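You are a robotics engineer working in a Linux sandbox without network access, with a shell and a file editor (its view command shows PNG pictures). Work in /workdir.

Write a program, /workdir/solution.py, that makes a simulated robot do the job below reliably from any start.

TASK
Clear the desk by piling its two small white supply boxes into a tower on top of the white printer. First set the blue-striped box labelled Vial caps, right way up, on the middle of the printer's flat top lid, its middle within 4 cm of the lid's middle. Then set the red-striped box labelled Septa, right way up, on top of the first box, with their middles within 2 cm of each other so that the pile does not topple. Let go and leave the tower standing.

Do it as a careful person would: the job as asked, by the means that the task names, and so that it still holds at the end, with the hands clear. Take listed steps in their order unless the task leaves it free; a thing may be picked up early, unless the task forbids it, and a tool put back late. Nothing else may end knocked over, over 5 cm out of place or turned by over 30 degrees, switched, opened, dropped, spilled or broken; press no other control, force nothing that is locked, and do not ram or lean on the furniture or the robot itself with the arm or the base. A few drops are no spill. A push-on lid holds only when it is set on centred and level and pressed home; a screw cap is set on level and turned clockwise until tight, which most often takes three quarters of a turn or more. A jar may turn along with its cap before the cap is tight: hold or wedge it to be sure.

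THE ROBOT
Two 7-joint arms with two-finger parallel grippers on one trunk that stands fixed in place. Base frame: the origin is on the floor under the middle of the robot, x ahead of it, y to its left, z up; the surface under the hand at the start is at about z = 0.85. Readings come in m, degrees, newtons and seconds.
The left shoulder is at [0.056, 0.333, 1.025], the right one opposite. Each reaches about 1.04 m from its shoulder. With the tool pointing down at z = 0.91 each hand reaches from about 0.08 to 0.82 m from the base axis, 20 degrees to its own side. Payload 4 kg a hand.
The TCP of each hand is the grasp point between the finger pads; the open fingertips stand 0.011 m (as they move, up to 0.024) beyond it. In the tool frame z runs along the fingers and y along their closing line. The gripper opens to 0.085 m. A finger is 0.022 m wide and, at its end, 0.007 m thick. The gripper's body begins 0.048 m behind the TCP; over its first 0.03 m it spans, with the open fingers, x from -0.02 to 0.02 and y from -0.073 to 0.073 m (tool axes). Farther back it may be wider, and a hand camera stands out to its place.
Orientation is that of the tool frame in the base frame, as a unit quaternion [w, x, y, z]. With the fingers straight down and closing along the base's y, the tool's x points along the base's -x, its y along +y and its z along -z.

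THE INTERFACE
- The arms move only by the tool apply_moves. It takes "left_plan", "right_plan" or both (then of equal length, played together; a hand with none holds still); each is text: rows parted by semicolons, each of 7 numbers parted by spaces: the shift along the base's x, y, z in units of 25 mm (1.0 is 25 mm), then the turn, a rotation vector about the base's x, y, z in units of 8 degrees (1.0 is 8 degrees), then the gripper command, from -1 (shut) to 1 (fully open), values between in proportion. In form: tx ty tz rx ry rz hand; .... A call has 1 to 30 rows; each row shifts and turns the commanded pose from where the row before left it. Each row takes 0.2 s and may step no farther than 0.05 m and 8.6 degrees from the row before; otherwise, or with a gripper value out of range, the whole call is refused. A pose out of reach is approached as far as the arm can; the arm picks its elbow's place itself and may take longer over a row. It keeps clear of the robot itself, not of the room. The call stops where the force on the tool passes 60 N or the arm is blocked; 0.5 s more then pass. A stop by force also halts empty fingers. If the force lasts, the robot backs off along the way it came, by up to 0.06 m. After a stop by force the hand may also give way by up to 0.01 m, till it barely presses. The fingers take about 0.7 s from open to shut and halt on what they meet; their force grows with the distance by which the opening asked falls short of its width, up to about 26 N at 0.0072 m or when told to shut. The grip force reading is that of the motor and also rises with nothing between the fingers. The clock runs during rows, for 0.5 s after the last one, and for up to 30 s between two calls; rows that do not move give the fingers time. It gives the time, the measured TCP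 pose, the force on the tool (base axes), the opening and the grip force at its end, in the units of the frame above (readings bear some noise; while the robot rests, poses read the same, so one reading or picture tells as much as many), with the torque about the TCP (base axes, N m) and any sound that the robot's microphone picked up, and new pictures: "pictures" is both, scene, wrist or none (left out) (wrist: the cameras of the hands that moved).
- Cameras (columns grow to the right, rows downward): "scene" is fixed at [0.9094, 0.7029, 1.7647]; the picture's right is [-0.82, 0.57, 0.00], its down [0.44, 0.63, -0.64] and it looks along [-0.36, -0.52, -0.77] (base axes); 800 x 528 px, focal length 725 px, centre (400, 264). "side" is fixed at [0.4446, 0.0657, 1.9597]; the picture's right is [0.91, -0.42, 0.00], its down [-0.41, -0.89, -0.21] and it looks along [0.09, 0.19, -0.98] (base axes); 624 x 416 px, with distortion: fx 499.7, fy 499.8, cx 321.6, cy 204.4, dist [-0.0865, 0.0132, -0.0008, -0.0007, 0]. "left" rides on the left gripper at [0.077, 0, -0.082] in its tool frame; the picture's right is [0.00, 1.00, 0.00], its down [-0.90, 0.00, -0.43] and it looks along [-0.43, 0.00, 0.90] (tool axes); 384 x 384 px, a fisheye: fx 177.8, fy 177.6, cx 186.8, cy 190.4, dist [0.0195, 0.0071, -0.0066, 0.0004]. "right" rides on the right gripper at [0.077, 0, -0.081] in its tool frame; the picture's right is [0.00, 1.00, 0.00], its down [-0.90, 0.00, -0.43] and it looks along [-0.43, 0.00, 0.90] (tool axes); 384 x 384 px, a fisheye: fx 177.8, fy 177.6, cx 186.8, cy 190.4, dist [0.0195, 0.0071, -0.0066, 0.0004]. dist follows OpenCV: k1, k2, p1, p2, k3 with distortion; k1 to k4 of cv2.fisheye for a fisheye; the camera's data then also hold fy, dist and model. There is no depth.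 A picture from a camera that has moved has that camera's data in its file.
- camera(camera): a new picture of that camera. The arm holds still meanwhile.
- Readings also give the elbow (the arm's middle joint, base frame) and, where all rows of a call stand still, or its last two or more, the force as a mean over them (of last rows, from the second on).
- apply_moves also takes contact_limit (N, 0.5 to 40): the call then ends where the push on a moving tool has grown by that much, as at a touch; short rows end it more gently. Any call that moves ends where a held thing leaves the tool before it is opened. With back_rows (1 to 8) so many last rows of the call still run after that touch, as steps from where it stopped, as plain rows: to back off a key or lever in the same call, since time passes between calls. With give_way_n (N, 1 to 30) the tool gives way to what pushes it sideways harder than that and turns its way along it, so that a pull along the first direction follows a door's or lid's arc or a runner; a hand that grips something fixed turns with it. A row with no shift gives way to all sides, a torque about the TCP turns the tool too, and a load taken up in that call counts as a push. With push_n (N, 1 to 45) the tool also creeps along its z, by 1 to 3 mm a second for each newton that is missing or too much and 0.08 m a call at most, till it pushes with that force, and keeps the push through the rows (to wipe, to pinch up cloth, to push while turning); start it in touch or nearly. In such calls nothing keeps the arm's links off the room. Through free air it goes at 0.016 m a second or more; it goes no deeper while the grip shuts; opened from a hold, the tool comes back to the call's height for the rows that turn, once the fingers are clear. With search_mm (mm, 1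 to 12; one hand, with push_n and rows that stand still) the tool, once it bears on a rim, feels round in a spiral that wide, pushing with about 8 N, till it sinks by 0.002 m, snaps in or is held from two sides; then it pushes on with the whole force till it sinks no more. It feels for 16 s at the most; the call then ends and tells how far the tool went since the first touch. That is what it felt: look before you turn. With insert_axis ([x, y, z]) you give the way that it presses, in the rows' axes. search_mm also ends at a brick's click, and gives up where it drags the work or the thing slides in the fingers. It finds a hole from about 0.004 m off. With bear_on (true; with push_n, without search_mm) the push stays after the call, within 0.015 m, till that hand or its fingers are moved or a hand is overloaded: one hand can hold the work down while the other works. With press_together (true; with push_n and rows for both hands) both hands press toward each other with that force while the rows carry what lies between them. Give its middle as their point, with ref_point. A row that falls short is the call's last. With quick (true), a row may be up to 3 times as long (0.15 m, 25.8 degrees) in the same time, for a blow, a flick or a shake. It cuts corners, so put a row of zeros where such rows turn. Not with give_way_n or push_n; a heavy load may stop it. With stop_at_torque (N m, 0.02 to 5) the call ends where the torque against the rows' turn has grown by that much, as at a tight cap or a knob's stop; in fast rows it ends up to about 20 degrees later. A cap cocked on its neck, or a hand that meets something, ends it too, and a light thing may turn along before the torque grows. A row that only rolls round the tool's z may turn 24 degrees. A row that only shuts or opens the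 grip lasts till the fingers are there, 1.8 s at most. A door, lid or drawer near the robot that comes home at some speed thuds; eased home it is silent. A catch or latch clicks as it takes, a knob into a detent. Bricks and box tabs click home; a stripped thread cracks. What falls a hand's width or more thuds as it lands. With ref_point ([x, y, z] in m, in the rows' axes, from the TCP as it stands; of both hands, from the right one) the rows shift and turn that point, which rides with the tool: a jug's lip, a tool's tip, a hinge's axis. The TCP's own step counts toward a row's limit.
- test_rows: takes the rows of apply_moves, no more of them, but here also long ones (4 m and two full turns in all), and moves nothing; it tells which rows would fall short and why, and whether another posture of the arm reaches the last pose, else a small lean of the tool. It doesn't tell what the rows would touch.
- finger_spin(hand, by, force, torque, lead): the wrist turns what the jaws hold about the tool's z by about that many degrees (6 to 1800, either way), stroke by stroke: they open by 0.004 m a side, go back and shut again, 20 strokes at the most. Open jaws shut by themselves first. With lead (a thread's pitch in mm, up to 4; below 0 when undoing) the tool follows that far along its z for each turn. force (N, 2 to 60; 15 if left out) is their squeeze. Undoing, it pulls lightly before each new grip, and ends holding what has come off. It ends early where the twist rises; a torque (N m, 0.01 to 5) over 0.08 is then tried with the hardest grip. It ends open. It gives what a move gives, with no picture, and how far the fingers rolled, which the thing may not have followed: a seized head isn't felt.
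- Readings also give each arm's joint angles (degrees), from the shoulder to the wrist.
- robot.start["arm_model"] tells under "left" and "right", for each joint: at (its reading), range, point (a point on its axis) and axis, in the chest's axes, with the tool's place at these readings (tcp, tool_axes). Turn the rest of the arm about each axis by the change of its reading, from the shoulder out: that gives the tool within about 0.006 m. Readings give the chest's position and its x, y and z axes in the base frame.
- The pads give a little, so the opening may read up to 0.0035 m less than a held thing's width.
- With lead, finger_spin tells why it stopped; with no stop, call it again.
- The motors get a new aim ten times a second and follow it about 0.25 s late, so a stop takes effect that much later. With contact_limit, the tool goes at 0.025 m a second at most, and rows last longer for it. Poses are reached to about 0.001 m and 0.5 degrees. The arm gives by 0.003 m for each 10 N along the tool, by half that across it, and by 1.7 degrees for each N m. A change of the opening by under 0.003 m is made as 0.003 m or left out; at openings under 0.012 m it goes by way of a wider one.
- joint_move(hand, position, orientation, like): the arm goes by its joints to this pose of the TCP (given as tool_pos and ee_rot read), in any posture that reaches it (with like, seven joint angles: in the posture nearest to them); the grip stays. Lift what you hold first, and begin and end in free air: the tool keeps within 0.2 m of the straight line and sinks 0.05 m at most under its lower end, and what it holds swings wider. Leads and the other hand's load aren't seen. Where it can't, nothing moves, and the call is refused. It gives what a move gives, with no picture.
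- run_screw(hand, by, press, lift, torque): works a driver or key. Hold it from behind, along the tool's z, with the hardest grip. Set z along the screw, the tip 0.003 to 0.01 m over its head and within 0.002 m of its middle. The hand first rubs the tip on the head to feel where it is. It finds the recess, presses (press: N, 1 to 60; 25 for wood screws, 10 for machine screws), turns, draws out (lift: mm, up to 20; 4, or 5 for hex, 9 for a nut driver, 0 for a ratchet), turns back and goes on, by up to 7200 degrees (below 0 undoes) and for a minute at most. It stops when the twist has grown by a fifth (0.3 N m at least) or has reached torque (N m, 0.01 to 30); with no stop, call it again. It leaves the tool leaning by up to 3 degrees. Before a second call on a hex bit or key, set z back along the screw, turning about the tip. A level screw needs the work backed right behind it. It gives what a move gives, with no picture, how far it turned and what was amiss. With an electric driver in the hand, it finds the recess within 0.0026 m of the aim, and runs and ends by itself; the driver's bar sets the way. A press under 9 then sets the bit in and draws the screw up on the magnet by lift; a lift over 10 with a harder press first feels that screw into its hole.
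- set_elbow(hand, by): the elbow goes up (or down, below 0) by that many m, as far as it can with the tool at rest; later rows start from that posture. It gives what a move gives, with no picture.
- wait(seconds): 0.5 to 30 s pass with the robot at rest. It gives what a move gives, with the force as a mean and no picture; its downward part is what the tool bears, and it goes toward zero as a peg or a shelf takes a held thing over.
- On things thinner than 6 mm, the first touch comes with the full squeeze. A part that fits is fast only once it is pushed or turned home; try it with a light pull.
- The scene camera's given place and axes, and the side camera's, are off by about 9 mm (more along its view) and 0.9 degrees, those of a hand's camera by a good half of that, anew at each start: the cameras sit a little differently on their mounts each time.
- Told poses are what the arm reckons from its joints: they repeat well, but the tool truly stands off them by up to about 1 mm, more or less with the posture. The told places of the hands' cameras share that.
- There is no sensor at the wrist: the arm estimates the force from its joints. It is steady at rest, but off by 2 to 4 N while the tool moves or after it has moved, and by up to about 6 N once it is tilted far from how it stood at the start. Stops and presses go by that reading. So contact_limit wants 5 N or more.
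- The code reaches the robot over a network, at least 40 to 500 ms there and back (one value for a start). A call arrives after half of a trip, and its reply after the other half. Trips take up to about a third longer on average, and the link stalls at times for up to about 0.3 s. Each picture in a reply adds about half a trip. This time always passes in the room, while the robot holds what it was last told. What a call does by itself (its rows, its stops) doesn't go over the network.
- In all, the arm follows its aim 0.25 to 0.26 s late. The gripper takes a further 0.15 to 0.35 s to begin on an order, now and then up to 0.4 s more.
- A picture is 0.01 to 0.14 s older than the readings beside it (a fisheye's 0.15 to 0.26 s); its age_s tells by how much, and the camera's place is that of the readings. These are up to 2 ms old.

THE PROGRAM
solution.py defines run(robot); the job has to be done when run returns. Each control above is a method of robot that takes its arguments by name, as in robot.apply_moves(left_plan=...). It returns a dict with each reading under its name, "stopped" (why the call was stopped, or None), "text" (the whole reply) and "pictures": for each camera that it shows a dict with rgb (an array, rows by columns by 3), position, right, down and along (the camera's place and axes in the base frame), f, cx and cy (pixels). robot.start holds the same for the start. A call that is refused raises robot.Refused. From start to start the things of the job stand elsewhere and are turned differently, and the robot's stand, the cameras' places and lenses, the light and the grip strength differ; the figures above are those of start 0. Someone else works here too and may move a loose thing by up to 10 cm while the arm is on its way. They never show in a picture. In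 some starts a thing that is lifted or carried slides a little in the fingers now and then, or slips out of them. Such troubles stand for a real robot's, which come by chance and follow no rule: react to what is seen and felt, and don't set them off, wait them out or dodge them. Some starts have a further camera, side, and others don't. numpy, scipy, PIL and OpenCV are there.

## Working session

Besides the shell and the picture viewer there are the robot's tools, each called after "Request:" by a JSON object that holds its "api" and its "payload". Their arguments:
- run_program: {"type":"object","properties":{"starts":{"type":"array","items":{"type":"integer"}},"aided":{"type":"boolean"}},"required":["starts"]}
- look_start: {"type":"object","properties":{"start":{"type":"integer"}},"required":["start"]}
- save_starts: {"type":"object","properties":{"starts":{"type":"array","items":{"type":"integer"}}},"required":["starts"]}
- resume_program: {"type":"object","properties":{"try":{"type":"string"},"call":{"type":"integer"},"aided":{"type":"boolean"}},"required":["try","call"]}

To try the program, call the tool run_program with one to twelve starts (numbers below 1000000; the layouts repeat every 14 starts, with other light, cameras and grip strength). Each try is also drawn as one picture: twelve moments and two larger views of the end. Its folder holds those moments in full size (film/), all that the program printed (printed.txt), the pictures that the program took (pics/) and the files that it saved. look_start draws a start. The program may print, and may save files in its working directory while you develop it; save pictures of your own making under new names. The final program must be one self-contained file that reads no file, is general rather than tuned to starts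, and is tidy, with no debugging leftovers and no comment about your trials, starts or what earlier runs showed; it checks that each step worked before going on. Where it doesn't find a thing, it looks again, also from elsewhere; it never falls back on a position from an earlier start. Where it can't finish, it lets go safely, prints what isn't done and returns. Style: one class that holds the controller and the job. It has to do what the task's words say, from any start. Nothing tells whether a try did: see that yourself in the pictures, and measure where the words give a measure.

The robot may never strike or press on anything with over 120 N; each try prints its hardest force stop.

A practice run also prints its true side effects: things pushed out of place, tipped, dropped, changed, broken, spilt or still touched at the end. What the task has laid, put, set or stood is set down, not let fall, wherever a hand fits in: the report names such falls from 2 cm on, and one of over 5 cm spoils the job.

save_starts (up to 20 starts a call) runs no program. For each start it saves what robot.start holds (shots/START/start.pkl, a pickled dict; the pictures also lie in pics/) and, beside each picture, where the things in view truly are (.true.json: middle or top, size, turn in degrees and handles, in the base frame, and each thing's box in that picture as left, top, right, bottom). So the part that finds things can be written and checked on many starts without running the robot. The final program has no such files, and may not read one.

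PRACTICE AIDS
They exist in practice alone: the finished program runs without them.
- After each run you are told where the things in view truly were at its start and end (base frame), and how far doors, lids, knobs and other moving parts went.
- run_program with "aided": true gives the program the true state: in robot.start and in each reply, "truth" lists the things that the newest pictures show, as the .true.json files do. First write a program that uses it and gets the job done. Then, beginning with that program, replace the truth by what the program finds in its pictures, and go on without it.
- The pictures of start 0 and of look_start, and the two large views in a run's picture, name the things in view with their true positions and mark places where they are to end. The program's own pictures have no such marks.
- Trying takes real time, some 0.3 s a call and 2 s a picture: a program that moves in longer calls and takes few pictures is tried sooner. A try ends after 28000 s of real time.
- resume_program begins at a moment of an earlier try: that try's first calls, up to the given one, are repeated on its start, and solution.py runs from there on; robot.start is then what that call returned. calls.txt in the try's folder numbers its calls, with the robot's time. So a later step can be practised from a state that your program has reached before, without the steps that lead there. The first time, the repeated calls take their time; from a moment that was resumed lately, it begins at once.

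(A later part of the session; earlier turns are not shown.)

Request:
{"api": "run_program", "payload": {"starts": [40010,40011,40012,40013,40014,40015,40016,40017,40018,40019,40020,40021]}}

```text
start 40010: the program ran to its end; ended at 123 s after 54 calls; force stops 0; side effects: none; picture: runs/015_start40010/film.png
truly, at the start (base frame, m): vial cap box middle [0.427, 0.466, 0.875], turned -111.0 degrees; printer top top [0.905, 0.312, 1.028], turned -90.0 degrees; septa box middle [0.428, 0.281, 0.872], turned 72.0 degrees
truly, at the end (base frame, m): vial cap box middle [0.9, 0.313, 1.053], turned -2.0 degrees; printer top top [0.905, 0.312, 1.028], turned -90.0 degrees; septa box middle [0.9, 0.314, 1.1], turned 179.0 degrees; printer test key middle [0.84, 0.169, 1.03], slid to -0.0 (shut 0.0, open 0.002); printer lid middle [0.89, 0.312, 1.014], turned to -0.0 degrees (shut 0.0, open 100.0); printer power switch middle [0.779, 0.169, 0.914], turned to 36.0 degrees (shut 0.0, open 36.0); paper stack middle [0.76, 0.312, 0.861], turned -90.0 degrees; printer middle [0.798, 0.312, 0.939], turned -90.0 degrees; crimp vial cap middle [0.67, -0.384, 0.926], turned -90.0 degrees; headspace vial middle [0.67, -0.288, 0.892], turned -90.0 degrees; headspace vial middle [0.67, -0.336, 0.892], turned -90.0 degrees; computer mouse middle [0.625, 0.587, 0.872], turned -85.0 degrees; mouse mat middle [0.645, 0.57, 0.851], turned -92.0 degrees; counting dish middle [0.655, -0.2, 0.859], turned -90.0 degrees; crimp vial middle [0.67, -0.384, 0.89], turned -90.0 degrees; headspace rack middle [0.67, -0.36, 0.867], turned -90.0 degrees
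truly, parts that move: printer test key slides from 0 (shut) to 2 (open) mm: -0 at the start, -0 to -0 on the way, -0 at the end; printer lid turns from 0 (shut) to 100 (open) degrees: -0 at the start, -0 to -0 on the way, -0 at the end; printer power switch turns from 0 (shut) to 36 (open) degrees: 36 at the start, 36 to 36 on the way, 36 at the end; keyboard print key slides from 0 (shut) to 2 (open) mm: -0 at the start, -0 to -0 on the way, -0 at the end; keyboard stop key slides from 0 (shut) to 2 (open) mm: -0 at the start, -0 to -0 on the way, -0 at the end; instrument bench seventh medium drawer slides from 0 (shut) to 380 (open) mm: 0 at the start, 0 to 0 on the way, 0 at the end
Taking the Vial caps box to the printer.
Taking the Septa box to the printer.
The tower stands on the printer.

start 40011: the program ran to its end; ended at 127 s after 52 calls; force stops 0; side effects: none; picture: runs/015_start40011/film.png
truly, at the start (base frame, m): vial cap box middle [0.356, 0.44, 0.875], turned 62.0 degrees; printer top top [0.855, 0.262, 1.028], turned -90.0 degrees; septa box middle [0.42, 0.187, 0.872], turned -9.0 degrees; tablet jar cap middle [0.66, -0.07, 0.917], turned -85.0 degrees; printer test key middle [0.79, 0.119, 1.03], slid to -0.0 (shut 0.0, open 0.002); tablet jar middle [0.66, -0.07, 0.886], turned -85.0 degrees; printer power switch middle [0.729, 0.119, 0.914], turned to 36.0 degrees (shut 0.0, open 36.0); computer mouse middle [0.575, 0.537, 0.872], turned -85.0 degrees; mouse mat middle [0.595, 0.52, 0.851], turned -92.0 degrees; bottle-top dispenser piston middle [0.82, -0.19, 1.143], slid to -0.0 (shut 0.0, open 0.02)
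truly, at the end (base frame, m): vial cap box middle [0.847, 0.265, 1.053], turned 175.0 degrees; printer top top [0.855, 0.262, 1.028], turned -90.0 degrees; septa box middle [0.848, 0.265, 1.1], turned 85.0 degrees; printer test key middle [0.79, 0.119, 1.03], slid to -0.0 (shut 0.0, open 0.002); printer lid middle [0.84, 0.262, 1.014], turned to -0.0 degrees (shut 0.0, open 100.0); paper stack middle [0.71, 0.262, 0.861], turned -90.0 degrees; printer power switch middle [0.729, 0.119, 0.914], turned to 36.0 degrees (shut 0.0, open 36.0); headspace vial middle [0.62, -0.338, 0.892], turned -90.0 degrees; crimp vial cap middle [0.62, -0.434, 0.926], turned -90.0 degrees; counting dish middle [0.605, -0.25, 0.859], turned -90.0 degrees; headspace vial middle [0.62, -0.386, 0.892], turned -90.0 degrees; printer middle [0.748, 0.262, 0.939], turned -90.0 degrees; computer mouse middle [0.575, 0.537, 0.872], turned -85.0 degrees; mouse mat middle [0.595, 0.52, 0.851], turned -92.0 degrees; tablet jar cap middle [0.66, -0.07, 0.917], turned -85.0 degrees; crimp vial middle [0.62, -0.434, 0.89], turned -90.0 degrees
truly, parts that move: printer test key slides from 0 (shut) to 2 (open) mm: -0 at the start, -0 to -0 on the way, -0 at the end; printer power switch turns from 0 (shut) to 36 (open) degrees: 36 at the start, 36 to 36 on the way, 36 at the end; bottle-top dispenser piston slides from 0 (shut) to 20 (open) mm: -0 at the start, -0 to -0 on the way, -0 at the end; printer lid turns from 0 (shut) to 100 (open) degrees: -0 at the start, -0 to -0 on the way, -0 at the end; keyboard print key slides from 0 (shut) to 2 (open) mm: -0 at the start, -0 to -0 on the way, -0 at the end; keyboard stop key slides from 0 (shut) to 2 (open) mm: -0 at the start, -0 to -0 on the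 way, -0 at the end
Taking the Vial caps box to the printer.
Taking the Septa box to the printer.
The tower stands on the printer.

start 40012: the program ran to its end; ended at 115 s after 54 calls; force stops 0; side effects: none; picture: runs/015_start40012/film.png
truly, at the start (base frame, m): vial cap box middle [0.337, 0.416, 0.875], turned 120.0 degrees; printer top top [0.855, 0.262, 1.028], turned -90.0 degrees; septa box middle [0.427, 0.237, 0.872], turned -176.0 degrees; tablet jar cap middle [0.66, -0.07, 0.917], turned -85.0 degrees; tablet jar middle [0.66, -0.07, 0.886], turned -85.0 degrees
truly, at the end (base frame, m): vial cap box middle [0.847, 0.265, 1.053], turned -5.0 degrees; printer top top [0.855, 0.262, 1.028], turned -90.0 degrees; septa box middle [0.848, 0.265, 1.1], turned 85.0 degrees; printer test key middle [0.79, 0.119, 1.03], slid to -0.0 (shut 0.0, open 0.002); printer lid middle [0.84, 0.262, 1.014], turned to -0.0 degrees (shut 0.0, open 100.0); paper stack middle [0.71, 0.262, 0.861], turned -90.0 degrees; printer power switch middle [0.729, 0.119, 0.914], turned to 36.0 degrees (shut 0.0, open 36.0); toner cartridge middle [0.85, 0.262, 0.971], turned -90.0 degrees; headspace vial middle [0.62, -0.338, 0.892], turned -90.0 degrees; crimp vial cap middle [0.62, -0.434, 0.926], turned -90.0 degrees; counting dish middle [0.605, -0.25, 0.859], turned -90.0 degrees; headspace vial middle [0.62, -0.386, 0.892], turned -90.0 degrees; printer middle [0.748, 0.262, 0.939], turned -90.0 degrees; computer mouse middle [0.575, 0.537, 0.872], turned -85.0 degrees; mouse mat middle [0.595, 0.52, 0.851], turned -92.0 degrees; tablet jar cap middle [0.66, -0.07, 0.917], turned -85.0 degrees
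truly, parts that move: bottle-top dispenser piston slides from 0 (shut) to 20 (open) mm: -0 at the start, -0 to -0 on the way, -0 at the end; printer lid turns from 0 (shut) to 100 (open) degrees: -0 at the start, -0 to -0 on the way, -0 at the end; printer test key slides from 0 (shut) to 2 (open) mm: -0 at the start, -0 to -0 on the way, -0 at the end; printer power switch turns from 0 (shut) to 36 (open) degrees: 36 at the start, 36 to 36 on the way, 36 at the end; keyboard print key slides from 0 (shut) to 2 (open) mm: -0 at the start, -0 to -0 on the way, -0 at the end
Taking the Vial caps box to the printer.
Taking the Septa box to the printer.
The tower stands on the printer.

start 40013: the program ran to its end; ended at 212 s after 100 calls; force stops 0; side effects: none; picture: runs/015_start40013/film.png
truly, at the start (base frame, m): vial cap box middle [0.399, 0.543, 0.875], turned -176.0 degrees; printer top top [0.905, 0.312, 1.028], turned -90.0 degrees; septa box middle [0.424, 0.262, 0.872], turned -68.0 degrees; tablet jar cap middle [0.71, -0.02, 0.917], turned -85.0 degrees
truly, at the end (base frame, m): vial cap box middle [0.898, 0.315, 1.053], turned -1.0 degrees; printer top top [0.905, 0.312, 1.028], turned -90.0 degrees; septa box middle [0.898, 0.316, 1.1], turned 178.0 degrees; printer test key middle [0.84, 0.169, 1.03], slid to -0.0 (shut 0.0, open 0.002); printer lid middle [0.89, 0.312, 1.014], turned to -0.0 degrees (shut 0.0, open 100.0); printer power switch middle [0.779, 0.169, 0.914], turned to 36.0 degrees (shut 0.0, open 36.0); paper stack middle [0.76, 0.312, 0.861], turned -90.0 degrees; printer middle [0.798, 0.312, 0.939], turned -90.0 degrees; crimp vial cap middle [0.67, -0.384, 0.926], turned -90.0 degrees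; headspace vial middle [0.67, -0.288, 0.892], turned -90.0 degrees; headspace vial middle [0.67, -0.336, 0.892], turned -90.0 degrees; computer mouse middle [0.625, 0.587, 0.872], turned -85.0 degrees; mouse mat middle [0.645, 0.57, 0.851], turned -92.0 degrees; counting dish middle [0.655, -0.2, 0.859], turned -90.0 degrees; crimp vial middle [0.67, -0.384, 0.89], turned -90.0 degrees; headspace rack middle [0.67, -0.36, 0.867], turned -90.0 degrees
truly, parts that move: printer test key slides from 0 (shut) to 2 (open) mm: -0 at the start, -0 to -0 on the way, -0 at the end; printer lid turns from 0 (shut) to 100 (open) degrees: -0 at the start, -0 to -0 on the way, -0 at the end; printer power switch turns from 0 (shut) to 36 (open) degrees: 36 at the start, 36 to 36 on the way, 36 at the end; keyboard print key slides from 0 (shut) to 2 (open) mm: -0 at the start, -0 to -0 on the way, -0 at the end; keyboard stop key slides from 0 (shut) to 2 (open) mm: -0 at the start, -0 to -0 on the way, -0 at the end; keyboard run key slides from 0 (shut) to 2 (open) mm: -0 at the start, -0 to -0 on the way, -0 at the end; instrument bench seventh medium drawer slides from 0 (shut) to 380 (open) mm: 0 at the start, 0 to 0 on the way, 0 at the end
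Taking the Vial caps box to a handier place on the desk.
Setback: the Vial caps box is no longer where it was.
Taking the Vial caps box to a handier place on the desk.
Taking the Vial caps box to the printer.
Taking the Septa box to the printer.
Setback: the Septa box is no longer in the fingers.
Taking the Septa box to the printer.
The tower stands on the printer.

start 40014: the program ran to its end; ended at 116 s after 56 calls; force stops 0; side effects: none; picture: runs/015_start40014/film.png
truly, at the start (base frame, m): vial cap box middle [0.299, 0.588, 0.875], turned 58.0 degrees; printer top top [0.805, 0.362, 1.028], turned -90.0 degrees; septa box middle [0.326, 0.283, 0.872], turned 158.0 degrees; tablet jar cap middle [0.61, 0.03, 0.917], turned -85.0 degrees; tablet jar middle [0.61, 0.03, 0.886], turned -85.0 degrees; bottle-top dispenser piston middle [0.77, -0.09, 1.143], slid to -0.0 (shut 0.0, open 0.02); counting dish middle [0.555, -0.15, 0.859], turned -90.0 degrees; computer mouse middle [0.525, 0.637, 0.872], turned -85.0 degrees; printer test key middle [0.74, 0.219, 1.03], slid to -0.0 (shut 0.0, open 0.002); mouse mat middle [0.545, 0.62, 0.851], turned -92.0 degrees; printer power switch middle [0.679, 0.219, 0.914], turned to 36.0 degrees (shut 0.0, open 36.0)
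truly, at the end (base frame, m): vial cap box middle [0.8, 0.365, 1.053], turned -178.0 degrees; printer top top [0.805, 0.362, 1.028], turned -90.0 degrees; septa box middle [0.8, 0.366, 1.1], turned -88.0 degrees; printer test key middle [0.74, 0.219, 1.03], slid to -0.0 (shut 0.0, open 0.002); crimp vial cap middle [0.57, -0.334, 0.926], turned -90.0 degrees; printer lid middle [0.79, 0.362, 1.014], turned to -0.0 degrees (shut 0.0, open 100.0); headspace vial middle [0.57, -0.238, 0.892], turned -90.0 degrees; headspace vial middle [0.57, -0.286, 0.892], turned -90.0 degrees; printer power switch middle [0.679, 0.219, 0.914], turned to 36.0 degrees (shut 0.0, open 36.0); crimp vial middle [0.57, -0.334, 0.89], turned -90.0 degrees; paper stack middle [0.66, 0.362, 0.861], turned -90.0 degrees; headspace rack middle [0.57, -0.31, 0.867], turned -90.0 degrees; counting dish middle [0.555, -0.15, 0.859], turned -90.0 degrees; printer middle [0.698, 0.362, 0.939], turned -90.0 degrees; bottle-top dispenser piston middle [0.77, -0.09, 1.143], slid to -0.0 (shut 0.0, open 0.02); centrifuge tube middle [0.57, -0.506, 0.911], turned -90.0 degrees
truly, parts that move: bottle-top dispenser piston slides from 0 (shut) to 20 (open) mm: -0 at the start, -0 to -0 on the way, -0 at the end; printer test key slides from 0 (shut) to 2 (open) mm: -0 at the start, -0 to -0 on the way, -0 at the end; printer power switch turns from 0 (shut) to 36 (open) degrees: 36 at the start, 36 to 36 on the way, 36 at the end; printer lid turns from 0 (shut) to 100 (open) degrees: -0 at the start, -0 to -0 on the way, -0 at the end; keyboard print key slides from 0 (shut) to 2 (open) mm: -0 at the start, -0 to -0 on the way, -0 at the end; keyboard stop key slides from 0 (shut) to 2 (open) mm: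 -0 at the start, -0 to -0 on the way, -0 at the end; keyboard run key slides from 0 (shut) to 2 (open) mm: -0 at the start, -0 to -0 on the way, -0 at the end
Taking the Vial caps box to the printer.
Taking the Septa box to the printer.
The tower stands on the printer.

start 40015: the program ran to its end; ended at 114 s after 54 calls; force stops 0; side effects: none; picture: runs/015_start40015/film.png
truly, at the start (base frame, m): vial cap box middle [0.359, 0.431, 0.875], turned -177.0 degrees; printer top top [0.855, 0.262, 1.028], turned -90.0 degrees; septa box middle [0.434, 0.186, 0.872], turned -101.0 degrees; tablet jar cap middle [0.66, -0.07, 0.917], turned -85.0 degrees; printer test key middle [0.79, 0.119, 1.03], slid to -0.0 (shut 0.0, open 0.002); tablet jar middle [0.66, -0.07, 0.886], turned -85.0 degrees; printer power switch middle [0.729, 0.119, 0.914], turned to 36.0 degrees (shut 0.0, open 36.0); computer mouse middle [0.575, 0.537, 0.872], turned -85.0 degrees; bottle-top dispenser piston middle [0.82, -0.19, 1.143], slid to -0.0 (shut 0.0, open 0.02); mouse mat middle [0.595, 0.52, 0.851], turned -92.0 degrees
truly, at the end (base frame, m): vial cap box middle [0.851, 0.264, 1.053], turned -5.0 degrees; printer top top [0.855, 0.262, 1.028], turned -90.0 degrees; septa box middle [0.853, 0.264, 1.1], turned -5.0 degrees; printer test key middle [0.79, 0.119, 1.03], slid to -0.0 (shut 0.0, open 0.002); printer lid middle [0.84, 0.262, 1.014], turned to -0.0 degrees (shut 0.0, open 100.0); paper stack middle [0.71, 0.262, 0.861], turned -90.0 degrees; printer power switch middle [0.729, 0.119, 0.914], turned to 36.0 degrees (shut 0.0, open 36.0); headspace vial middle [0.62, -0.338, 0.892], turned -90.0 degrees; crimp vial cap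 middle [0.62, -0.434, 0.926], turned -90.0 degrees; counting dish middle [0.605, -0.25, 0.859], turned -90.0 degrees; headspace vial middle [0.62, -0.386, 0.892], turned -90.0 degrees; printer middle [0.748, 0.262, 0.939], turned -90.0 degrees; computer mouse middle [0.575, 0.537, 0.872], turned -85.0 degrees; mouse mat middle [0.595, 0.52, 0.851], turned -92.0 degrees; tablet jar cap middle [0.66, -0.07, 0.917], turned -85.0 degrees; crimp vial middle [0.62, -0.434, 0.89], turned -90.0 degrees
truly, parts that move: printer test key slides from 0 (shut) to 2 (open) mm: -0 at the start, -0 to -0 on the way, -0 at the end; printer power switch turns from 0 (shut) to 36 (open) degrees: 36 at the start, 36 to 36 on the way, 36 at the end; bottle-top dispenser piston slides from 0 (shut) to 20 (open) mm: -0 at the start, -0 to -0 on the way, -0 at the end; printer lid turns from 0 (shut) to 100 (open) degrees: -0 at the start, -0 to -0 on the way, -0 at the end; keyboard print key slides from 0 (shut) to 2 (open) mm: -0 at the start, -0 to -0 on the way, -0 at the end; keyboard stop key slides from 0 (shut) to 2 (open) mm: -0 at the start, -0 to -0 on the way, -0 at the end
Taking the Vial caps box to the printer.
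Taking the Septa box to the printer.
The tower stands on the printer.

start 40016: the program ran to its end; ended at 116 s after 54 calls; force stops 0; side effects: none; picture: runs/015_start40016/film.png
truly, at the start (base frame, m): vial cap box middle [0.543, 0.391, 0.875], turned -101.0 degrees; printer top top [0.955, 0.262, 1.028], turned -90.0 degrees; septa box middle [0.491, 0.202, 0.872], turned -83.0 degrees
truly, at the end (base frame, m): vial cap box middle [0.952, 0.263, 1.053], turned 176.0 degrees; printer top top [0.955, 0.262, 1.028], turned -90.0 degrees; septa box middle [0.952, 0.262, 1.1], turned -5.0 degrees; printer test key middle [0.89, 0.119, 1.03], slid to -0.0 (shut 0.0, open 0.002); printer lid middle [0.94, 0.262, 1.014], turned to -0.0 degrees (shut 0.0, open 100.0); paper stack middle [0.81, 0.262, 0.861], turned -90.0 degrees; printer power switch middle [0.829, 0.119, 0.914], turned to 36.0 degrees (shut 0.0, open 36.0); printer middle [0.847, 0.262, 0.939], turned -90.0 degrees; computer mouse middle [0.675, 0.537, 0.872], turned -85.0 degrees; mouse mat middle [0.695, 0.52, 0.851], turned -92.0 degrees
truly, parts that move: printer test key slides from 0 (shut) to 2 (open) mm: -0 at the start, -0 to -0 on the way, -0 at the end; printer lid turns from 0 (shut) to 100 (open) degrees: -0 at the start, -0 to -0 on the way, -0 at the end; printer power switch turns from 0 (shut) to 36 (open) degrees: 36 at the start, 36 to 36 on the way, 36 at the end; instrument bench seventh top drawer slides from 0 (shut) to 380 (open) mm: 0 at the start, 0 to 0 on the way, 0 at the end; keyboard print key slides from 0 (shut) to 2 (open) mm: -0 at the start, -0 to -0 on the way, -0 at the end; instrument bench seventh medium drawer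 slides from 0 (shut) to 380 (open) mm: 0 at the start, 0 to 0 on the way, 0 at the end
Taking the Vial caps box to the printer.
Taking the Septa box to the printer.
The tower stands on the printer.

start 40017: the program ran to its end; ended at 207 s after 98 calls; force stops 0; side effects: none; picture: runs/015_start40017/film.png
truly, at the start (base frame, m): vial cap box middle [0.482, 0.344, 0.875], turned -145.0 degrees; printer top top [0.905, 0.262, 1.028], turned -90.0 degrees; septa box middle [0.427, 0.197, 0.872], turned -180.0 degrees; tablet jar cap middle [0.71, -0.07, 0.917], turned -85.0 degrees
truly, at the end (base frame, m): vial cap box middle [0.899, 0.261, 1.053], turned 176.0 degrees; printer top top [0.905, 0.262, 1.028], turned -90.0 degrees; septa box middle [0.9, 0.262, 1.1], turned -95.0 degrees; printer test key middle [0.84, 0.119, 1.03], slid to -0.0 (shut 0.0, open 0.002); printer lid middle [0.89, 0.262, 1.014], turned to -0.0 degrees (shut 0.0, open 100.0); paper stack middle [0.76, 0.262, 0.861], turned -90.0 degrees; printer power switch middle [0.779, 0.119, 0.914], turned to 36.0 degrees (shut 0.0, open 36.0); printer middle [0.798, 0.262, 0.939], turned -90.0 degrees; computer mouse middle [0.625, 0.537, 0.872], turned -85.0 degrees; headspace vial middle [0.67, -0.338, 0.892], turned -90.0 degrees; mouse mat middle [0.645, 0.52, 0.851], turned -92.0 degrees; crimp vial cap middle [0.67, -0.434, 0.926], turned -90.0 degrees; counting dish middle [0.655, -0.25, 0.859], turned -90.0 degrees; headspace vial middle [0.67, -0.386, 0.892], turned -90.0 degrees
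truly, parts that move: printer test key slides from 0 (shut) to 2 (open) mm: -0 at the start, -0 to -0 on the way, -0 at the end; printer lid turns from 0 (shut) to 100 (open) degrees: -0 at the start, -0 to -0 on the way, -0 at the end; printer power switch turns from 0 (shut) to 36 (open) degrees: 36 at the start, 36 to 36 on the way, 36 at the end; keyboard print key slides from 0 (shut) to 2 (open) mm: -0 at the start, -0 to -0 on the way, -0 at the end; instrument bench seventh medium drawer slides from 0 (shut) to 380 (open) mm: 0 at the start, 0 to 0 on the way, 0 at the end
Taking the Vial caps box to a handier place on the desk.
Taking the Vial caps box to the printer.
Taking the Septa box to the printer.
Setback: the Septa box is no longer in the fingers.
Taking the Septa box to the printer.
Setback: the Septa box is no longer in the fingers.
Taking the Septa box to the printer.
The tower stands on the printer.

start 40018: the program ran to its end; ended at 101 s after 52 calls; force stops 0; side effects: none; picture: runs/015_start40018/film.png
truly, at the start (base frame, m): vial cap box middle [0.482, 0.462, 0.875], turned 155.0 degrees; printer top top [0.955, 0.312, 1.028], turned -90.0 degrees; septa box middle [0.476, 0.277, 0.872], turned 14.0 degrees
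truly, at the end (base frame, m): vial cap box middle [0.946, 0.313, 1.053], turned 179.0 degrees; printer top top [0.955, 0.312, 1.028], turned -90.0 degrees; septa box middle [0.945, 0.313, 1.1], turned 89.0 degrees; printer test key middle [0.89, 0.169, 1.03], slid to -0.0 (shut 0.0, open 0.002); printer lid middle [0.94, 0.312, 1.014], turned to -0.0 degrees (shut 0.0, open 100.0); printer power switch middle [0.829, 0.169, 0.914], turned to 36.0 degrees (shut 0.0, open 36.0); paper stack middle [0.81, 0.312, 0.861], turned -90.0 degrees; printer middle [0.848, 0.312, 0.939], turned -90.0 degrees; computer mouse middle [0.675, 0.587, 0.872], turned -85.0 degrees; mouse mat middle [0.695, 0.57, 0.851], turned -92.0 degrees; crimp vial cap middle [0.72, -0.384, 0.926], turned -90.0 degrees; headspace vial middle [0.72, -0.288, 0.892], turned -90.0 degrees
truly, parts that move: printer test key slides from 0 (shut) to 2 (open) mm: -0 at the start, -0 to -0 on the way, -0 at the end; printer lid turns from 0 (shut) to 100 (open) degrees: -0 at the start, -0 to -0 on the way, -0 at the end; printer power switch turns from 0 (shut) to 36 (open) degrees: 36 at the start, 36 to 36 on the way, 36 at the end; instrument bench seventh top drawer slides from 0 (shut) to 380 (open) mm: 0 at the start, 0 to 0 on the way, 0 at the end; keyboard print key slides from 0 (shut) to 2 (open) mm: -0 at the start, -0 to -0 on the way, -0 at the end; keyboard stop key slides from 0 (shut) to 2 (open) mm: -0 at the start, -0 to -0 on the way, -0 at the end; instrument bench seventh medium drawer slides from 0 (shut) to 380 (open) mm: 0 at the start, 0 to 0 on the way, 0 at the end
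Taking the Vial caps box to the printer.
Taking the Septa box to the printer.
The tower stands on the printer.

start 40019: the program ran to its end; ended at 157 s after 72 calls; force stops 0; side effects: none; picture: runs/015_start40019/film.png
truly, at the start (base frame, m): vial cap box middle [0.441, 0.461, 0.875], turned 171.0 degrees; printer top top [0.905, 0.262, 1.028], turned -90.0 degrees; septa box middle [0.386, 0.177, 0.872], turned -140.0 degrees; computer mouse middle [0.625, 0.537, 0.872], turned -85.0 degrees
truly, at the end (base frame, m): vial cap box middle [0.894, 0.264, 1.053], turned -5.0 degrees; printer top top [0.905, 0.262, 1.028], turned -90.0 degrees; septa box middle [0.895, 0.264, 1.1], turned -5.0 degrees; printer test key middle [0.84, 0.119, 1.03], slid to -0.0 (shut 0.0, open 0.002); printer lid middle [0.89, 0.262, 1.014], turned to -0.0 degrees (shut 0.0, open 100.0); paper stack middle [0.76, 0.262, 0.861], turned -90.0 degrees; printer power switch middle [0.779, 0.119, 0.914], turned to 36.0 degrees (shut 0.0, open 36.0); printer middle [0.798, 0.262, 0.939], turned -90.0 degrees; computer mouse middle [0.625, 0.537, 0.872], turned -85.0 degrees; headspace vial middle [0.67, -0.338, 0.892], turned -90.0 degrees; mouse mat middle [0.645, 0.52, 0.851], turned -92.0 degrees; crimp vial cap middle [0.67, -0.434, 0.926], turned -90.0 degrees; counting dish middle [0.655, -0.25, 0.859], turned -90.0 degrees; headspace vial middle [0.67, -0.386, 0.892], turned -90.0 degrees
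truly, parts that move: printer test key slides from 0 (shut) to 2 (open) mm: -0 at the start, -0 to -0 on the way, -0 at the end; printer lid turns from 0 (shut) to 100 (open) degrees: -0 at the start, -0 to -0 on the way, -0 at the end; printer power switch turns from 0 (shut) to 36 (open) degrees: 36 at the start, 36 to 36 on the way, 36 at the end; keyboard print key slides from 0 (shut) to 2 (open) mm: -0 at the start, -0 to -0 on the way, -0 at the end; keyboard stop key slides from 0 (shut) to 2 (open) mm: -0 at the start, -0 to -0 on the way, -0 at the end; instrument bench seventh top drawer slides from 0 (shut) to 380 (open) mm: 0 at the start, 0 to 0 on the way, 0 at the end; keyboard run key slides from 0 (shut) to 2 (open) mm: -0 at the start, -0 to -0 on the way, -0 at the end; instrument bench seventh medium drawer slides from 0 (shut) to 380 (open) mm: 0 at the start, 0 to 0 on the way, 0 at the end
Taking the Vial caps box to a handier place on the desk.
Taking the Vial caps box to the printer.
Taking the Septa box to the printer.
The tower stands on the printer.

start 40020: the program ran to its end; ended at 177 s after 81 calls; force stops 0; side effects: none; picture: runs/015_start40020/film.png
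truly, at the start (base frame, m): vial cap box middle [0.419, 0.397, 0.875], turned 28.0 degrees; printer top top [0.905, 0.262, 1.028], turned -90.0 degrees; septa box middle [0.491, 0.208, 0.872], turned 177.0 degrees; computer mouse middle [0.625, 0.537, 0.872], turned -85.0 degrees; tablet jar cap middle [0.71, -0.07, 0.917], turned -85.0 degrees
truly, at the end (base frame, m): vial cap box middle [0.9, 0.262, 1.053], turned -5.0 degrees; printer top top [0.905, 0.262, 1.028], turned -90.0 degrees; septa box middle [0.9, 0.262, 1.1], turned 175.0 degrees; printer test key middle [0.84, 0.119, 1.03], slid to -0.0 (shut 0.0, open 0.002); printer lid middle [0.89, 0.262, 1.014], turned to -0.0 degrees (shut 0.0, open 100.0); paper stack middle [0.76, 0.262, 0.861], turned -90.0 degrees; printer power switch middle [0.779, 0.119, 0.914], turned to 36.0 degrees (shut 0.0, open 36.0); printer middle [0.798, 0.262, 0.939], turned -90.0 degrees; computer mouse middle [0.625, 0.537, 0.872], turned -85.0 degrees; headspace vial middle [0.67, -0.338, 0.892], turned -90.0 degrees; mouse mat middle [0.645, 0.52, 0.851], turned -92.0 degrees; crimp vial cap middle [0.67, -0.434, 0.926], turned -90.0 degrees; counting dish middle [0.655, -0.25, 0.859], turned -90.0 degrees; headspace vial middle [0.67, -0.386, 0.892], turned -90.0 degrees
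truly, parts that move: printer test key slides from 0 (shut) to 2 (open) mm: -0 at the start, -0 to -0 on the way, -0 at the end; printer lid turns from 0 (shut) to 100 (open) degrees: -0 at the start, -0 to -0 on the way, -0 at the end; printer power switch turns from 0 (shut) to 36 (open) degrees: 36 at the start, 36 to 36 on the way, 36 at the end; keyboard print key slides from 0 (shut) to 2 (open) mm: -0 at the start, -0 to -0 on the way, -0 at the end; instrument bench seventh medium drawer slides from 0 (shut) to 380 (open) mm: 0 at the start, 0 to 0 on the way, 0 at the end
Taking the Vial caps box to a handier place on the desk.
Taking the Vial caps box to the printer.
Taking the Septa box to the printer.
Setback: the fingers do not get round the Septa box from this side.
Taking the Septa box to the printer.
The tower stands on the printer.

start 40021: the program ran to its end; ended at 117 s after 54 calls; force stops 0; side effects: none; picture: runs/015_start40021/film.png
truly, at the start (base frame, m): vial cap box middle [0.44, 0.367, 0.875], turned -85.0 degrees; printer top top [0.905, 0.262, 1.028], turned -90.0 degrees; septa box middle [0.443, 0.245, 0.872], turned 82.0 degrees; tablet jar cap middle [0.71, -0.07, 0.917], turned -85.0 degrees; tablet jar middle [0.71, -0.07, 0.886], turned -85.0 degrees; printer test key middle [0.84, 0.119, 1.03], slid to -0.0 (shut 0.0, open 0.002); printer power switch middle [0.779, 0.119, 0.914], turned to 36.0 degrees (shut 0.0, open 36.0)
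truly, at the end (base frame, m): vial cap box middle [0.901, 0.26, 1.053], turned 175.0 degrees; printer top top [0.905, 0.262, 1.028], turned -90.0 degrees; septa box middle [0.901, 0.259, 1.1], turned 175.0 degrees; printer test key middle [0.84, 0.119, 1.03], slid to -0.0 (shut 0.0, open 0.002); printer lid middle [0.89, 0.262, 1.014], turned to -0.0 degrees (shut 0.0, open 100.0); paper stack middle [0.76, 0.262, 0.861], turned -90.0 degrees; printer power switch middle [0.779, 0.119, 0.914], turned to 36.0 degrees (shut 0.0, open 36.0); printer middle [0.798, 0.262, 0.939], turned -90.0 degrees; computer mouse middle [0.625, 0.537, 0.872], turned -85.0 degrees; headspace vial middle [0.67, -0.338, 0.892], turned -90.0 degrees; mouse mat middle [0.645, 0.52, 0.851], turned -92.0 degrees; crimp vial cap middle [0.67, -0.434, 0.926], turned -90.0 degrees; counting dish middle [0.655, -0.25, 0.859], turned -90.0 degrees; headspace vial middle [0.67, -0.386, 0.892], turned -90.0 degrees
truly, parts that move: printer test key slides from 0 (shut) to 2 (open) mm: -0 at the start, -0 to -0 on the way, -0 at the end; printer power switch turns from 0 (shut) to 36 (open) degrees: 36 at the start, 36 to 36 on the way, 36 at the end; printer lid turns from 0 (shut) to 100 (open) degrees: -0 at the start, -0 to -0 on the way, -0 at the end; instrument bench seventh top drawer slides from 0 (shut) to 380 (open) mm: 0 at the start, 0 to 0 on the way, 0 at the end; keyboard print key slides from 0 (shut) to 2 (open) mm: -0 at the start, -0 to -0 on the way, -0 at the end; instrument bench seventh medium drawer slides from 0 (shut) to 380 (open) mm: 0 at the start, 0 to 0 on the way, 0 at the end
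Taking the Vial caps box to the printer.
Taking the Septa box to the printer.
The tower stands on the printer.
```

```bash
cd /workdir && sed -n 50,100p runs/015_start40017/calls.txt | tr '\n' ';'; echo; echo; sed -n 48,81p runs/015_start40020/calls.txt | tr '\n' ';'; echo; ls runs/015_start40017/pics/*_left.png runs/015_start40020/pics/*_left.png | xargs -n1 basename | tr '\n' ' '; python - <<'EOF'
import glob, cv2, numpy as np
def sheet(run, lo, out):
    fs = [f for f in sorted(glob.glob(f'/workdir/runs/{run}/pics/*_left.png')) if int(f.split('/')[-1][:3]) >= lo][:12]
    ims = [cv2.putText(cv2.imread(f), f.split('/')[-1][:3], (5, 20), 0, 0.7, (0,255,255), 2) for f in fs]
    ims += [np.zeros_like(ims[0])] * (12 - len(ims))
    cv2.imwrite(out, np.vstack([np.hstack(ims[i:i+4]) for i in (0,4,8)]))
sheet('015_start40017', 52, '/workdir/view/s40017.png')
sheet('015_start40020', 50, '/workdir/view/s40020.png')
EOF
```

```text
50 112.6 s apply_moves;51 112.9 s camera;52 116.9 s apply_moves;53 117.2 s camera;54 120.3 s apply_moves;55 120.6 s camera;56 122.9 s apply_moves;57 124.9 s apply_moves;58 126.7 s apply_moves;59 128.1 s apply_moves;60 128.4 s camera;61 133.5 s apply_moves;62 134.8 s joint_move;63 138.2 s apply_moves;64 138.4 s camera;65 142.7 s apply_moves;66 143.0 s camera;67 145.9 s apply_moves;68 146.2 s camera;69 147.9 s apply_moves;70 150.3 s apply_moves;71 151.7 s apply_moves;72 153.7 s apply_moves;73 154.0 s camera;74 159.8 s apply_moves;75 161.2 s joint_move;76 164.4 s apply_moves;77 164.8 s camera;78 168.7 s apply_moves;79 168.9 s camera;80 171.9 s apply_moves;81 172.2 s camera;82 174.0 s apply_moves;83 176.0 s apply_moves;84 179.2 s apply_moves;85 179.5 s camera;86 183.4 s apply_moves;87 183.7 s camera;88 186.9 s apply_moves;89 187.2 s camera;90 188.7 s apply_moves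;91 193.6 s apply_moves;92 193.9 s camera;93 195.6 s apply_moves;94 197.8 s apply_moves;95 199.6 s apply_moves;96 199.9 s camera;97 205.2 s apply_moves;98 206.6 s apply_moves;

48 104.7 s apply_moves;49 109.2 s joint_move;50 113.0 s apply_moves;51 113.2 s camera;52 117.0 s apply_moves;53 117.3 s camera;54 119.5 s apply_moves;55 121.5 s apply_moves;56 121.7 s camera;57 127.2 s apply_moves;58 132.4 s joint_move;59 135.5 s apply_moves;60 135.8 s camera;61 139.6 s apply_moves;62 139.9 s camera;63 142.9 s apply_moves;64 143.2 s camera;65 144.9 s apply_moves;66 147.0 s apply_moves;67 150.1 s apply_moves;68 150.3 s camera;69 153.8 s apply_moves;70 154.0 s camera;71 157.0 s apply_moves;72 157.2 s camera;73 158.8 s apply_moves;74 163.5 s apply_moves;75 163.7 s camera;76 165.6 s apply_moves;77 167.9 s apply_moves;78 169.6 s apply_moves;79 169.9 s camera;80 175.9 s apply_moves;81 177.3 s apply_moves;
000_left.png 004_left.png 006_left.png 009_left.png 013_left.png 016_left.png 018_left.png 022_left.png 026_left.png 030_left.png 033_left.png 039_left.png 041_left.png 044_left.png 049_left.png 051_left.png 055_left.png 061_left.png 066_left.png 069_left.png 072_left.png 078_left.png 083_left.png 086_left.png 088_left.png 094_left.png 099_left.png 102_left.png 104_left.png 109_left.png 111_left.png 113_left.png 117_left.png 122_left.png 000_left.png 004_left.png 006_left.png 009_left.png 014_left.png 016_left.png 019_left.png 022_left.png 026_left.png 030_left.png 033_left.png 039_left.png 041_left.png 044_left.png 049_left.png 051_left.png 055_left.png 060_left.png 066_left.png 068_left.png 072_left.png 078_left.png 080_left.png 083_left.png 087_left.png 090_left.png 092_left.png 096_left.png 100_left.png 
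```

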